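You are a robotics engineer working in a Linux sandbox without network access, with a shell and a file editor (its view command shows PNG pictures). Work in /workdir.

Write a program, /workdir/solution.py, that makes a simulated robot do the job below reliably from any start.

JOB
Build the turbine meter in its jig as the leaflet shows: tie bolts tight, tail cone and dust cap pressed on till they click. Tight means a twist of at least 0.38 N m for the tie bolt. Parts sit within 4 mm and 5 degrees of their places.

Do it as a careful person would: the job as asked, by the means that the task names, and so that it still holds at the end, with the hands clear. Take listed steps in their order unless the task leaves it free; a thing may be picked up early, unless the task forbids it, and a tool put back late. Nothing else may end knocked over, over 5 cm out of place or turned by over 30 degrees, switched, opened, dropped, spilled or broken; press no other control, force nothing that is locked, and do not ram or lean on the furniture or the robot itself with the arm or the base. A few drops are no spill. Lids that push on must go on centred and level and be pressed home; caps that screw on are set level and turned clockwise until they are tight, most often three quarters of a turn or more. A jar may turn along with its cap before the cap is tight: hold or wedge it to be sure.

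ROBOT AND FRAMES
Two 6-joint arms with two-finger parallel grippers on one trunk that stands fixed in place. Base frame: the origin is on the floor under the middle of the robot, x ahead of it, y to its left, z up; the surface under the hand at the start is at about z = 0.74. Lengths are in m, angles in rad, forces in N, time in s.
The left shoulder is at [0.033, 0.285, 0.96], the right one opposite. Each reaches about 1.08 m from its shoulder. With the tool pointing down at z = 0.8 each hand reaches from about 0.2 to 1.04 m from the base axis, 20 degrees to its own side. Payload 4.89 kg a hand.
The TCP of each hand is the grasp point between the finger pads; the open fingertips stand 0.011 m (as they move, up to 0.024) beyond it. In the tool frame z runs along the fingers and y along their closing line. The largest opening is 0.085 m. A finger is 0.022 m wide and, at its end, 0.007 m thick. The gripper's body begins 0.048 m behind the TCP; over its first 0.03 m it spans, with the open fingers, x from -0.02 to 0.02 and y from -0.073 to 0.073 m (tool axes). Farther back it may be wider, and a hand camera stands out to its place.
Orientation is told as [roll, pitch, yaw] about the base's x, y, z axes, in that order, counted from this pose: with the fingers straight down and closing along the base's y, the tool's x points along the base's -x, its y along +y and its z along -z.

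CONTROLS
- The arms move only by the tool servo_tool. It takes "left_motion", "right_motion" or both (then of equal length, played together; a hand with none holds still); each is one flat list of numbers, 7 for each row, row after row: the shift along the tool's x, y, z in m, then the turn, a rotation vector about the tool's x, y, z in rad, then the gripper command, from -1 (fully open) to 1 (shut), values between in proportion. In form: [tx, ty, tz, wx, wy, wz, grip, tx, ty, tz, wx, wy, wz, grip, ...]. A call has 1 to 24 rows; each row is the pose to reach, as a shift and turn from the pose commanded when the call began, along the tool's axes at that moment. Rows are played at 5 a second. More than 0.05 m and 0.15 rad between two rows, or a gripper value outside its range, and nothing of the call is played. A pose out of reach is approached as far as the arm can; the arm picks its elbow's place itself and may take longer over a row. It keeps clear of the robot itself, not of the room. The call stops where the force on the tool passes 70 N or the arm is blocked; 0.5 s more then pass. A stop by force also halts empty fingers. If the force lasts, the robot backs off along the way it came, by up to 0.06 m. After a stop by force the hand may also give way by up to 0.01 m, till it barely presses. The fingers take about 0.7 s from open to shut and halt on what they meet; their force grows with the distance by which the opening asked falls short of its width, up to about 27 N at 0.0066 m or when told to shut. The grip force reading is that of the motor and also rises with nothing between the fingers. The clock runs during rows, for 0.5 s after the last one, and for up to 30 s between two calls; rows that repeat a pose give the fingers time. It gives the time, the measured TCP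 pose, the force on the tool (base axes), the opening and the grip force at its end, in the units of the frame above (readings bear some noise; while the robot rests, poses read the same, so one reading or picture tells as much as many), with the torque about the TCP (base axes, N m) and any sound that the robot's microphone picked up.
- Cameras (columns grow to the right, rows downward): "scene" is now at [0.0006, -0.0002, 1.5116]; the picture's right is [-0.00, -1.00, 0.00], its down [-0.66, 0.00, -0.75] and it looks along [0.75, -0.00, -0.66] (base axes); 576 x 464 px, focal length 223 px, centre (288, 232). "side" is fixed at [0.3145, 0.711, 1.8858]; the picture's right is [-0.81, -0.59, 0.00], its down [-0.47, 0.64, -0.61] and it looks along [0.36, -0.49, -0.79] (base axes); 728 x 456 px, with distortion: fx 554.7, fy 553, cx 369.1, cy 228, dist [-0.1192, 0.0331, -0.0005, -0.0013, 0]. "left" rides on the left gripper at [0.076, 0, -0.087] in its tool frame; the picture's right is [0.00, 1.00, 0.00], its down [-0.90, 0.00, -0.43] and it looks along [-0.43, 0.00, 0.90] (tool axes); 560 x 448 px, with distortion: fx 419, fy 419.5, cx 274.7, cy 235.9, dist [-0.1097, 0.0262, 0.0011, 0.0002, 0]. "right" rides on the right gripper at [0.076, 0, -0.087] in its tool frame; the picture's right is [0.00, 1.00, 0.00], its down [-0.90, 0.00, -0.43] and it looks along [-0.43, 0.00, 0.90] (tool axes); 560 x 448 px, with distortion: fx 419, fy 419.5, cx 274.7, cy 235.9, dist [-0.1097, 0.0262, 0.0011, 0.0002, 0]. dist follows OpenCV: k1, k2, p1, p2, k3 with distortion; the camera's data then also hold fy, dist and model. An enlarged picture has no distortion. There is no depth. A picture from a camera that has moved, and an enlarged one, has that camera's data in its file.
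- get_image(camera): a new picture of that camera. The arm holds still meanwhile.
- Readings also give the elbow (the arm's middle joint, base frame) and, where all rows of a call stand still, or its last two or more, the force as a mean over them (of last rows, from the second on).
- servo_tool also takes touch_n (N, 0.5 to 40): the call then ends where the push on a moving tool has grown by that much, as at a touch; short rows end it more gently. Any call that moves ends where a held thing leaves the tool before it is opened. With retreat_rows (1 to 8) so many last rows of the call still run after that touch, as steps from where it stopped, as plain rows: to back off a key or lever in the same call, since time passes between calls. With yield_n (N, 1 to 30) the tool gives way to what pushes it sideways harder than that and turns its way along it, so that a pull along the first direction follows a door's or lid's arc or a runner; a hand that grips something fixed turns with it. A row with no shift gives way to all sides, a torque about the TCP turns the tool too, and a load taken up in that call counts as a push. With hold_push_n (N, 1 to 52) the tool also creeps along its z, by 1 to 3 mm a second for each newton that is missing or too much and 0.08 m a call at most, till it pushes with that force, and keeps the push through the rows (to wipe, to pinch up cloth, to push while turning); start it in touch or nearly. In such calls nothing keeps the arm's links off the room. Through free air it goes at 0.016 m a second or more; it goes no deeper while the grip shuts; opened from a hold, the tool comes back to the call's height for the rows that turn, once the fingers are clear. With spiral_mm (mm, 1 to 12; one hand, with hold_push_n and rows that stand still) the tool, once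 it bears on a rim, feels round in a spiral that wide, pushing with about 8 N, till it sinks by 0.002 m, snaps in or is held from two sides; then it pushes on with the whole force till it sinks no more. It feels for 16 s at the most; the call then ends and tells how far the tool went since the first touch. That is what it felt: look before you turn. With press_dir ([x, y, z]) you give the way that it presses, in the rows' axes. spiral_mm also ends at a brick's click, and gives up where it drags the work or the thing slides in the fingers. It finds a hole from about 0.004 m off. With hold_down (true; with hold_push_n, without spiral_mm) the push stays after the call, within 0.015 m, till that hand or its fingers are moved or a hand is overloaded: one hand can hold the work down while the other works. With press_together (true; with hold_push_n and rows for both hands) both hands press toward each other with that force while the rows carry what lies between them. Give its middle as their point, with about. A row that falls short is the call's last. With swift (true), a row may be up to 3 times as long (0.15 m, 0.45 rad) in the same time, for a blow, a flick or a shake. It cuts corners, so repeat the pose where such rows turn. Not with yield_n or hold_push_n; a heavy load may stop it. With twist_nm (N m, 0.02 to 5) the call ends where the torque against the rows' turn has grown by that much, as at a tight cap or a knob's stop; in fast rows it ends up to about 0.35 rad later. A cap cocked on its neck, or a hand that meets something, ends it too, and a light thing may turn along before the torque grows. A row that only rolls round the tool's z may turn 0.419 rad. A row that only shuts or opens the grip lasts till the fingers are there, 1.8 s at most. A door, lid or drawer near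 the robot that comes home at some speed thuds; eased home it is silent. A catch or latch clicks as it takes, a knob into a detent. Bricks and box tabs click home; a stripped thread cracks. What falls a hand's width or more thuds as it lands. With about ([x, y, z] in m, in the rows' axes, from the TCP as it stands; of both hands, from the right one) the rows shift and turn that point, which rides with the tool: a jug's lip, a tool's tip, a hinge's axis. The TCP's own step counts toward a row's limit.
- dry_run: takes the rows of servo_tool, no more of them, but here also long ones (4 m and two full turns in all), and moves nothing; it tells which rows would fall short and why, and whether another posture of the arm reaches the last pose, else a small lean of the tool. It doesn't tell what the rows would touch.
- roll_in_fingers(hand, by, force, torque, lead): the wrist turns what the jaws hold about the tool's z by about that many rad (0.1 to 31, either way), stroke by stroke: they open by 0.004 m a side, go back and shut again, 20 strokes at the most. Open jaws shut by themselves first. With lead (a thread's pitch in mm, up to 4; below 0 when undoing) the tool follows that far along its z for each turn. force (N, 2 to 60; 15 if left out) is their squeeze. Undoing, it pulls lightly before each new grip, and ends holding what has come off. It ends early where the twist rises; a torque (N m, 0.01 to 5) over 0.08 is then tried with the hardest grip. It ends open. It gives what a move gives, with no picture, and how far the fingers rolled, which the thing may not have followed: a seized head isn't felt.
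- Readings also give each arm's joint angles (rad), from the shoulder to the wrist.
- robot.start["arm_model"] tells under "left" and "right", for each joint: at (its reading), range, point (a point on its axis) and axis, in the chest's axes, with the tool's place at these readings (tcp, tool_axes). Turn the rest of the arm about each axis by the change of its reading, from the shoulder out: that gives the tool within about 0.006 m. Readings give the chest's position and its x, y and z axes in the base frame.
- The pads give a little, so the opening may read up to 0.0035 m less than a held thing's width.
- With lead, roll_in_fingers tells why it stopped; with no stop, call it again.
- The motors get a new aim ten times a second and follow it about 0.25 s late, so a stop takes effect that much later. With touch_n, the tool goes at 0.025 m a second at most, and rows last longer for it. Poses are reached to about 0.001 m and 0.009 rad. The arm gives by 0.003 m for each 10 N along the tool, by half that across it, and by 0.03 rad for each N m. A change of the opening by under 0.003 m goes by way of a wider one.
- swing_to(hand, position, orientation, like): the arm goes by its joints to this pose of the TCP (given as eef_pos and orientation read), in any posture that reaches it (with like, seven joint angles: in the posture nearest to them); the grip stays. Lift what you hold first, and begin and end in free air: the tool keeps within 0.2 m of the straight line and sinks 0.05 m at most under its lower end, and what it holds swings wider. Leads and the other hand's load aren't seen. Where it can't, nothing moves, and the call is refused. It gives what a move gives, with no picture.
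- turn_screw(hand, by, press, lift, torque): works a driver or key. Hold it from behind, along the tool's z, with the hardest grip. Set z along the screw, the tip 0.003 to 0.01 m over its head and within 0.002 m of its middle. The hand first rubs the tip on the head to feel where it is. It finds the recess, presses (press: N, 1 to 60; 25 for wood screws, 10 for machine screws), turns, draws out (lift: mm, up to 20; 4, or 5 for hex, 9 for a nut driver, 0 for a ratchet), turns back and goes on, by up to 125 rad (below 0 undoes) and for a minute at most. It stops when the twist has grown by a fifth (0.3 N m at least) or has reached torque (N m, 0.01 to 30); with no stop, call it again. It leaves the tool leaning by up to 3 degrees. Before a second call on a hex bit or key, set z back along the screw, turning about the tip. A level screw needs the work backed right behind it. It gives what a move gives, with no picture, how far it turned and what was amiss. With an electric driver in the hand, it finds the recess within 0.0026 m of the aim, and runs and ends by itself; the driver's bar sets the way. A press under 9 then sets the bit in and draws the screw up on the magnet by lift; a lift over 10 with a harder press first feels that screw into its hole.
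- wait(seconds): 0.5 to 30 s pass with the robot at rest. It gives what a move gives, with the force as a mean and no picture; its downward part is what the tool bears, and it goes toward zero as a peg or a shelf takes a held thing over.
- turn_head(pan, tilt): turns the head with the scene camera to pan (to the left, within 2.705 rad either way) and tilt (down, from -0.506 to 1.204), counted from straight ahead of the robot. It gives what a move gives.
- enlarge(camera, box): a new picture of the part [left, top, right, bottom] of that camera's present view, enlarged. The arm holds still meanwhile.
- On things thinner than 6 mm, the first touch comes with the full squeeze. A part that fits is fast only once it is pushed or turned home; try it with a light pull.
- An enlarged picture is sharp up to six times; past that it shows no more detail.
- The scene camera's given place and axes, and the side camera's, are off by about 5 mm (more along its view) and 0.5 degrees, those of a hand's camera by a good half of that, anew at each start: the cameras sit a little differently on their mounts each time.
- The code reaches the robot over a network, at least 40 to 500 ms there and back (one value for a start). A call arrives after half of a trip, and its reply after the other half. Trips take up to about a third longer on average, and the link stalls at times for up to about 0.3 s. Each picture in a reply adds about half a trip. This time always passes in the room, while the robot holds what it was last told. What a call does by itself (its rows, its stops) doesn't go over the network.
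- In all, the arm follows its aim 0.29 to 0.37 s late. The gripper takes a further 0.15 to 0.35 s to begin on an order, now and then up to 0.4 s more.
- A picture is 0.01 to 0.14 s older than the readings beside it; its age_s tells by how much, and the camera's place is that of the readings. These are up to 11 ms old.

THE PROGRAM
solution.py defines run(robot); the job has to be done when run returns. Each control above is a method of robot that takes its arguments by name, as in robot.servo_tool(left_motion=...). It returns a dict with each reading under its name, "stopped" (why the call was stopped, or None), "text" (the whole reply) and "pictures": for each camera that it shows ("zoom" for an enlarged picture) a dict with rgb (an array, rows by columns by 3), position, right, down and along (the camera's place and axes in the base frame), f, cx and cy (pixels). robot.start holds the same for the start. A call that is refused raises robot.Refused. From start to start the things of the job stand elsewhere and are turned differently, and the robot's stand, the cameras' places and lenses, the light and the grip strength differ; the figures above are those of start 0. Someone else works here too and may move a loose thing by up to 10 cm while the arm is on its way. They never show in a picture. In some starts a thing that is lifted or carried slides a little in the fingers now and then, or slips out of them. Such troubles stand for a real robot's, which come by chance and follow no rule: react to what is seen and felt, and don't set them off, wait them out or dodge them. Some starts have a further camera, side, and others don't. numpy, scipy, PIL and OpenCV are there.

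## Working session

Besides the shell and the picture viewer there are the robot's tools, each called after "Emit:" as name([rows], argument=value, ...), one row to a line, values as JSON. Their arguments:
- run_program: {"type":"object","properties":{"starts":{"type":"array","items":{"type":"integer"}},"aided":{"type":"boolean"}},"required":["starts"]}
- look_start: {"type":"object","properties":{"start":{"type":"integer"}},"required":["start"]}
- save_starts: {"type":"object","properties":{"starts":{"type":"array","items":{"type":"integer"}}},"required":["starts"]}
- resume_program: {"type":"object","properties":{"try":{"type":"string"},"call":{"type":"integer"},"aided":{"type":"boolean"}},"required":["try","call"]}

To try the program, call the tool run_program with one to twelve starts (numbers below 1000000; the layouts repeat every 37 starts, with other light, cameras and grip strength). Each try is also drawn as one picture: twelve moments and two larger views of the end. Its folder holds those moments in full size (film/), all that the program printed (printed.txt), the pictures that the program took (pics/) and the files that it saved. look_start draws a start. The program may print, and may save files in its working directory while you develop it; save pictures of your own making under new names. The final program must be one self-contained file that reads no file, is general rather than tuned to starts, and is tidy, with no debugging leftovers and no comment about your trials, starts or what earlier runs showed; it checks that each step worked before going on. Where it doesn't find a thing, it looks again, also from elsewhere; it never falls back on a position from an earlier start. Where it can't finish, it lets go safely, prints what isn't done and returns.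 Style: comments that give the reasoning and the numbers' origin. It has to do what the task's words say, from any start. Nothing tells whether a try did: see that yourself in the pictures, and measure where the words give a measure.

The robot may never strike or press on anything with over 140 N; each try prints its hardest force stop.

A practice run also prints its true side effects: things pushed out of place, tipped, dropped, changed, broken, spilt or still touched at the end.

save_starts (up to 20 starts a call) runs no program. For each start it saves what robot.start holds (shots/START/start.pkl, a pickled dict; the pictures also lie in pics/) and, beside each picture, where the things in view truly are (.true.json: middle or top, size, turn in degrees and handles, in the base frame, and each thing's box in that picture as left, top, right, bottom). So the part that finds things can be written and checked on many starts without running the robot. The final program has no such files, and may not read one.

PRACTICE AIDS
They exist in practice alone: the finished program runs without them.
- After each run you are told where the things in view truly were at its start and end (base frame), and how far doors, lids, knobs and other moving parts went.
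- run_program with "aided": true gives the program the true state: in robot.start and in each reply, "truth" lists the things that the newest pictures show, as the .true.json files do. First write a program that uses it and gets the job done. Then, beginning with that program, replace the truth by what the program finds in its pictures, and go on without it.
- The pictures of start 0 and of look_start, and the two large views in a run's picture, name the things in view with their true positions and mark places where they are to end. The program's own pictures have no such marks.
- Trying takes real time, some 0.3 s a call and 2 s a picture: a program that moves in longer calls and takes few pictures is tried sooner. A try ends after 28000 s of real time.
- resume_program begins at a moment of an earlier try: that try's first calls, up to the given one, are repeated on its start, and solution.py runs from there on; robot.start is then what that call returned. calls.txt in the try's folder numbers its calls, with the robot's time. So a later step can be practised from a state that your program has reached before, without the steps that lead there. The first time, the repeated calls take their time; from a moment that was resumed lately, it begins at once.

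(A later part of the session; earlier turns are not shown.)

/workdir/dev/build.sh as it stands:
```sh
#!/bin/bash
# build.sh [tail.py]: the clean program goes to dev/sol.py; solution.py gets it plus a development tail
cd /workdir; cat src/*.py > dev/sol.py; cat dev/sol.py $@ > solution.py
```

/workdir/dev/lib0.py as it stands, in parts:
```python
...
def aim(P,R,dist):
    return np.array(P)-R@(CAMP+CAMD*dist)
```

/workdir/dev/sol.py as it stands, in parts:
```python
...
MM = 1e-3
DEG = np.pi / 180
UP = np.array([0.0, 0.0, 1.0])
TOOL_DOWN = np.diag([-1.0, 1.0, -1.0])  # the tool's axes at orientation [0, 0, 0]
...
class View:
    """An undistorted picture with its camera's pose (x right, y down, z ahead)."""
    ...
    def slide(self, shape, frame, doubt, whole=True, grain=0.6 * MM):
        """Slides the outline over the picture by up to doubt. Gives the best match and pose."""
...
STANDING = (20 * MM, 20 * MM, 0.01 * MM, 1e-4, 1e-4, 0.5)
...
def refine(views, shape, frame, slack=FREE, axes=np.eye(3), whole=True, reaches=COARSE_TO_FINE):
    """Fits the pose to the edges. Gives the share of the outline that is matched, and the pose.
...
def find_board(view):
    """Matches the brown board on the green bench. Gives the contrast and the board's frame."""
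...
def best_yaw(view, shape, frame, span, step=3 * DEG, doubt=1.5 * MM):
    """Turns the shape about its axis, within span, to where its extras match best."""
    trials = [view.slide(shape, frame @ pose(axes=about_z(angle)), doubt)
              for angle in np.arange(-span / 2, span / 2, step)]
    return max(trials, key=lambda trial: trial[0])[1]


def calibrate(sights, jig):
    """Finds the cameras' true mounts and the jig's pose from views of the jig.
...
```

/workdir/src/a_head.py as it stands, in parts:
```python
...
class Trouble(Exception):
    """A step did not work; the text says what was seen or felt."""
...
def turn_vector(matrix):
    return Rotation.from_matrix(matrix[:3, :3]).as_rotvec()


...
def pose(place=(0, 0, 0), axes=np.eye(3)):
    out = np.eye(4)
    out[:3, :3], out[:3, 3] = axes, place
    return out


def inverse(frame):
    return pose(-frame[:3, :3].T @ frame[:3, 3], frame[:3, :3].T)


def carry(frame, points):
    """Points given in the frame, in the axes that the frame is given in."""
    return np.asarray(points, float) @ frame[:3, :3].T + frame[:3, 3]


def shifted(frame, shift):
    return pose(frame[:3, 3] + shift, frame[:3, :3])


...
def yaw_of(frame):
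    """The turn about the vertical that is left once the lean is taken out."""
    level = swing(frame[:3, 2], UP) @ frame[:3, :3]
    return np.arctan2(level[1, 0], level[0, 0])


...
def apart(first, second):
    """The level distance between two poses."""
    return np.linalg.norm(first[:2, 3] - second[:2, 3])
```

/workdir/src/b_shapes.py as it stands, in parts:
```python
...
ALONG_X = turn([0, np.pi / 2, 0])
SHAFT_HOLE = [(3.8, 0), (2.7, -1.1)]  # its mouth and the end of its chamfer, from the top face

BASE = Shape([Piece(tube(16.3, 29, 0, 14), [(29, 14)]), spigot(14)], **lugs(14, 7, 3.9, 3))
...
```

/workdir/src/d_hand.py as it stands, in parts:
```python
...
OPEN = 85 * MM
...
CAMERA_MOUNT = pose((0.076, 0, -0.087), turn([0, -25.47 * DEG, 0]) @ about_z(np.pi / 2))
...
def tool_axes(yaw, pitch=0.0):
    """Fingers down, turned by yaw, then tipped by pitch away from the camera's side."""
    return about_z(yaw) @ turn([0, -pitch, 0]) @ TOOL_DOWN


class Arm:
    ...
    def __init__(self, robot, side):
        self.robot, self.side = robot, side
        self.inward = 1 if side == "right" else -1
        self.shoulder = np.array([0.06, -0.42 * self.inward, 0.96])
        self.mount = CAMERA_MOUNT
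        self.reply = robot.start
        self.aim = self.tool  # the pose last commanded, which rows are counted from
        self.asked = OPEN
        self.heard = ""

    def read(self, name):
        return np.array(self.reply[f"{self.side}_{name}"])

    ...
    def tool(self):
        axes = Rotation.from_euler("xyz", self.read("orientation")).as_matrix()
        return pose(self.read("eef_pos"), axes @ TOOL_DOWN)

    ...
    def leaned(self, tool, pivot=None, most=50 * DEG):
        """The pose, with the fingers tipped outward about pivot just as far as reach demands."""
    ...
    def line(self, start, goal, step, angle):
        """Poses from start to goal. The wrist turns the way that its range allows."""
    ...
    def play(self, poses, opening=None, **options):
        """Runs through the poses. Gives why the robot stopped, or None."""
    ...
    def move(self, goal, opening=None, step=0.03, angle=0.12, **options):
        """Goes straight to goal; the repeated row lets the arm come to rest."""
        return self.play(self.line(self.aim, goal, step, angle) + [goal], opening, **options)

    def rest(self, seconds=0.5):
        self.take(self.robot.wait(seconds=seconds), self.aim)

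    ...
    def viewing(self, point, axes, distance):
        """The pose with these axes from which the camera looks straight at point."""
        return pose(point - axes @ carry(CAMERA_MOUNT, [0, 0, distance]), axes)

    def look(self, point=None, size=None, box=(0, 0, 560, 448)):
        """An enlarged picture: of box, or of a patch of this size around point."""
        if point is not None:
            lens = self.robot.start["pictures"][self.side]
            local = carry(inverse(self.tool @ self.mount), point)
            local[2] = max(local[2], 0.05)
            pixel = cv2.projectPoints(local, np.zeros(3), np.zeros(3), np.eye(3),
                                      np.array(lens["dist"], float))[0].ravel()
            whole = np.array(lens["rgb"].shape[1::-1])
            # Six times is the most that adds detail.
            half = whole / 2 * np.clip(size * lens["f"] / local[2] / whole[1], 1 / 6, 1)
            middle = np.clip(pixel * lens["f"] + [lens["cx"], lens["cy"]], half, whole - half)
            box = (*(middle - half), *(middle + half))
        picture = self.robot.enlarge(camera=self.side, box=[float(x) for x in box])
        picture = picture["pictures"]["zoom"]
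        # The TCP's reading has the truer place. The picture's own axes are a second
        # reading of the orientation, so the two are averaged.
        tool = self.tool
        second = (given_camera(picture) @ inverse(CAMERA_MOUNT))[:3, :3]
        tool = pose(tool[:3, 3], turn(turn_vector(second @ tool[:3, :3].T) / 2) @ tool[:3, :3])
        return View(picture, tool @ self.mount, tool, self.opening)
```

View /workdir/start0/pics/000_scene.png

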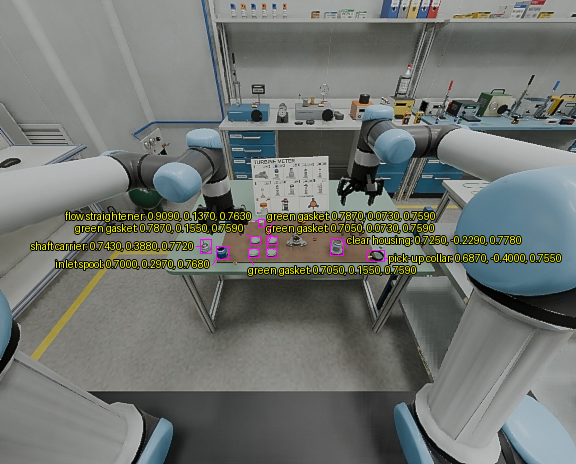

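View /workdir/shots/0/pics/000_side.png

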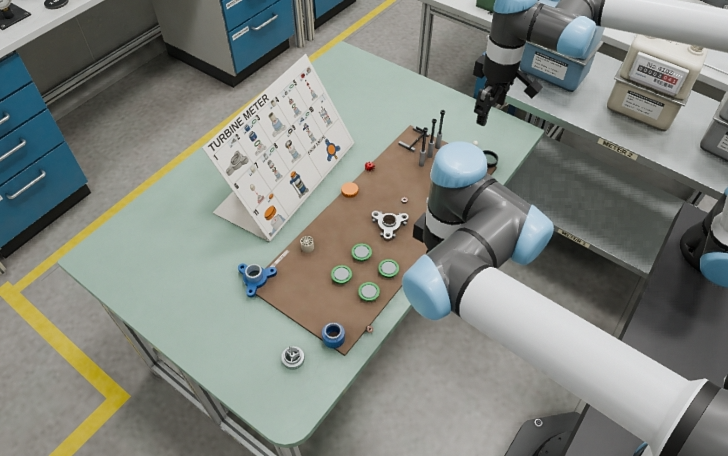

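```bash
cd /workdir && df -h /workdir | tail -1; du -sh runs; ls runs/006_start0/pics | head -8; head -5 runs/006_start0/calls.txt | cut -c1-250; f=$(ls runs/006_start0/pics/*.json | head -1); cat $f; echo; ls runs/006_start0/pics | wc -l; python3 - <<'E'
import pickle
s=pickle.load(open('/workdir/shots/0/start.pkl','rb'))
print(s.keys()); print(s['text'][:1500]); print({k:(v if k!='rgb' else v.shape) for k,v in s['pictures']['left'].items()})
E
```

```text
/dev/vda        252G  1.5G   80G   2% /
126M	runs
000_left.json
000_left.png
000_right.json
000_right.png
000_scene.json
000_scene.png
000_side.json
000_side.png
1 2.0 s servo_tool
2 3.1 s wait
3 3.3 s enlarge
4 4.7 s servo_tool
5 5.8 s wait
{"position": [0.4522, 0.1888, 1.1322], "right": [-0.001, 1.0, 0.0004], "down": [0.9029, 0.0008, 0.4299], "along": [0.4299, 0.0007, -0.9029], "f": 419.0, "cx": 274.7, "cy": 235.9, "fy": 419.5, "dist": [-0.1097, 0.0262, 0.0011, 0.0002, 0], "model": "radial", "age_s": 0.038}
124
dict_keys(['stopped', 'text', 'clock', 'left_eef_pos', 'left_orientation', 'left_wrist_force', 'left_moment', 'left_grip_width', 'left_grasp_force', 'left_joint angles', 'left_elbow', 'right_eef_pos', 'right_orientation', 'right_wrist_force', 'right_moment', 'right_grip_width', 'right_grasp_force', 'right_joint angles', 'right_elbow', 'chest position', 'chest axes', 'head pan, tilt', 'pictures', 'arm_model'])
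clock: 0.0
left_eef_pos: [0.5278, 0.1891, 1.0455]
left_orientation: [0.0, 0.0, 0.0]
left_wrist_force: [0.0, 0.0, -0.3]
left_moment: [-0.02, 0.0, 0.02]
left_grip_width: 0.0851
left_grasp_force: 0.1
left_joint angles: [0.199, 0.058, 0.0, 1.763, 1.82, 1.571, 0.199]
left_elbow: [0.082, 0.4091, 1.3827]
right_eef_pos: [0.6542, -0.2448, 1.0681]
right_orientation: [0.0, 0.0, 0.0]
right_wrist_force: [-0.4, 0.2, 0.8]
right_moment: [-0.04, 0.0, -0.01]
right_grip_width: 0.0853
right_grasp_force: 0.1
right_joint angles: [0.068, 0.279, 0.0, 1.44, 1.719, 1.571, 0.068]
right_elbow: [0.1748, -0.4047, 1.3705]
chest position: [0.0, 0.0, 0.96]
chest axes: [[1.0, 0.0, 0.0], [0.0, 1.0, 0.0], [0.0, 0.0, 1.0]]
head pan, tilt: [-0.003, 0.726]
{'position': array([0.4522, 0.1888, 1.1322]), 'right': array([-1.e-03,  1.e+00,  4.e-04]), 'down': array([9.029e-01, 8.000e-04, 4.299e-01]), 'along': array([ 4.299e-01,  7.000e-04, -9.029e-01]), 'f': 419.0, 'cx': 274.7, 'cy': 235.9, 'fy': 419.5, 'dist': array([-0.1097,  0.0262,  0.0011,  0.0002,  0.    ]), 'model': 'radial', 'age_s': 0.038, 'rgb': (448, 560, 3)}
```

```bash
cd /workdir && python3 - <<'E'
import re
p='src/d_hand.py'; s=open(p).read()
s=s.replace('''        self.mount = CAMERA_MOUNT
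        self.reply = robot.start
''','''        # Parked, the hand is over the gap between the robot and the bench.
        self.park = pose((0.45, -0.40 * self.inward, 1.15), TOOL_DOWN)
        self.mount, self.lens = CAMERA_MOUNT, robot.start["pictures"][side]
        self.reply = robot.start
''')
s=s.replace('''            lens = self.robot.start["pictures"][self.side]
''','''            lens = self.lens
''')
s=s.replace('''    def rest(self, seconds=0.5):''','''    def steer(self, goal, point=(0, 0, 0), **options):
        """Like move, but aims off by as much as this point of the hand is now off its aim."""
        return self.move(shifted(goal, carry(self.aim, point) - carry(self.tool, point)), **options)

    def rest(self, seconds=0.5):''')
open(p,'w').write(s)
p='src/b_shapes.py'; s=open(p).read()
s=s.replace('''SHAFT_HOLE = [(3.8, 0), (2.7, -1.1)]  # its mouth and the end of its chamfer, from the top face
''','')
open(p,'w').write(s)
E
cat > src/f_bench.py <<'E'

class Bench:
    """Knows where things are, and moves the hands among them."""

    def __init__(self, robot):
        self.robot = robot
        self.arms = [Arm(robot, side) for side in ("left", "right")]
        self.workers = []  # the arms that reach the jig
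        self.board = None

    def travel(self, arm, goal, opening=None, below=0.025):
        """Goes to goal by way of a height that clears everything on the bench.

        below: how far the fingers or their load hang under the TCP.
        """
        for other in self.arms:
            if other is not arm and apart(other.aim, other.park) > 0.01:
                self.cross(other, other.park, OPEN, 0.025)
        self.cross(arm, goal, opening, below)

    def cross(self, arm, goal, opening, below):
        height = self.board[2, 3] + 0.165 + below
        path = [arm.aim]
        for end in (arm.aim, goal):
            over = arm.leaned(shifted(end, UP * max(height - end[2, 3], 0)))
            path += arm.line(path[-1], end if over is None else over, 0.04, 0.13)
        path += arm.line(path[-1], goal, 0.03, 0.12)
        stopped = arm.play(path[1:] + [goal], opening)
        if stopped:
            raise Trouble(f"the {arm.side} arm was stopped on its way: {stopped}")

    def sight(self, arm, point, yaw, pitch, distance):
        """Takes the hand to where its camera looks at point."""
        goal = arm.leaned(arm.viewing(point, tool_axes(yaw, pitch), distance), point)
        self.travel(arm, goal, OPEN)
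        arm.rest()

    def find_jig(self):
        contrast, self.board = find_board(View(self.robot.start["pictures"]["scene"]))
        jig = self.board[:3, 3]
        self.workers = [arm for arm in self.arms if np.hypot(*(jig - arm.shoulder)[:2]) < 0.97]
        sights, self.overviews = [], []
        for arm in self.workers:
            heading = arm.heading(jig)
            if not sights:
                self.sight(arm, jig, heading, 0, 0.3)
                view = arm.look(jig, 0.22)
                frame = view.slide(BASE, self.board, 0.04, grain=1 * MM)[1]
                match, self.board = refine([view], BASE, best_yaw(view, BASE, frame, 18 * DEG), STANDING)
                jig = self.board[:3, 3]
                print("jig", contrast, match, jig)
            for yaw, pitch, distance in ((0, -20, 0.24), (80, 0, 0.23), (0, 20, 0.27), (-80, 0, 0.23)):
                self.sight(arm, jig, heading + yaw * DEG, pitch * DEG, distance)
                sights.append((arm, arm.look(jig, 0.15)))
            for side in (1, -1):
                spot = carry(self.board, (0.11, 0.22 * side, 0))
                if arm is min(self.workers, key=lambda each: np.linalg.norm(spot - each.shoulder)):
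                    self.sight(arm, spot, yaw_of(self.board), 0, 0.6)
                    boxes = [(0, 0, 560, 448)] + [(u, v, u + 300, v + 170) for u in (0, 260) for v in (0, 130)]
                    self.overviews += [(arm, arm.look(box=box)) for box in boxes]
        matches, self.board = calibrate(sights, self.board)
        print("calibration", np.round(matches, 2), self.board[:3, 3], yaw_of(self.board) / DEG)
E
cat > dev/log.py <<'E'


# ---- development aids
import pickle, time
np.set_printoptions(suppress=True, precision=4, linewidth=200)
LOG = {"views": [], "events": []}
_look = Arm.look
def _logged_look(self, *a, **k):
    v = _look(self, *a, **k)
    LOG["views"].append(dict(side=self.side, jpg=cv2.imencode(".png", v.rgb[..., ::-1])[1], f=v.f, centre=v.centre, tool=v.tool,
                             opening=v.opening, mount=self.mount, clock=self.reply["clock"]))
    v.number = len(LOG["views"]) - 1
    return v
Arm.look = _logged_look
def save_log():
    pickle.dump(LOG, open("log.pkl", "wb"))
E
cat > dev/t1.py <<'E'

def run(robot):
    bench = Bench(robot)
    try:
        bench.find_jig()
        LOG["board"] = bench.board
        LOG["mounts"] = {a.side: a.mount for a in bench.arms}
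        for a in bench.workers:
            d = inverse(CAMERA_MOUNT) @ a.mount
            print(a.side, np.round(np.r_[d[:3, 3], turn_vector(d)] * 1000, 1))
        arm = bench.workers[-1]
        jig = bench.board[:3, 3]
        goal = pose(jig + [0, 0, 0.09], tool_axes(arm.heading(jig), 8 * DEG))
        bench.travel(arm, goal)
        for dz in (0, 0, -5, -10, -15, -15, -35):
            g = shifted(goal, UP * dz * MM)
            arm.steer(g, step=0.005)
            print("steer", dz, np.round((arm.tool[:3, 3] - g[:3, 3]) * 1000, 2), np.round(turn_vector(arm.tool @ inverse(g)) * 1000, 1))
        bench.travel(arm, arm.park)
    finally:
        save_log()
E
dev/build.sh dev/log.py dev/t1.py && python3 -c "import solution"
```

```text
(no output)
```

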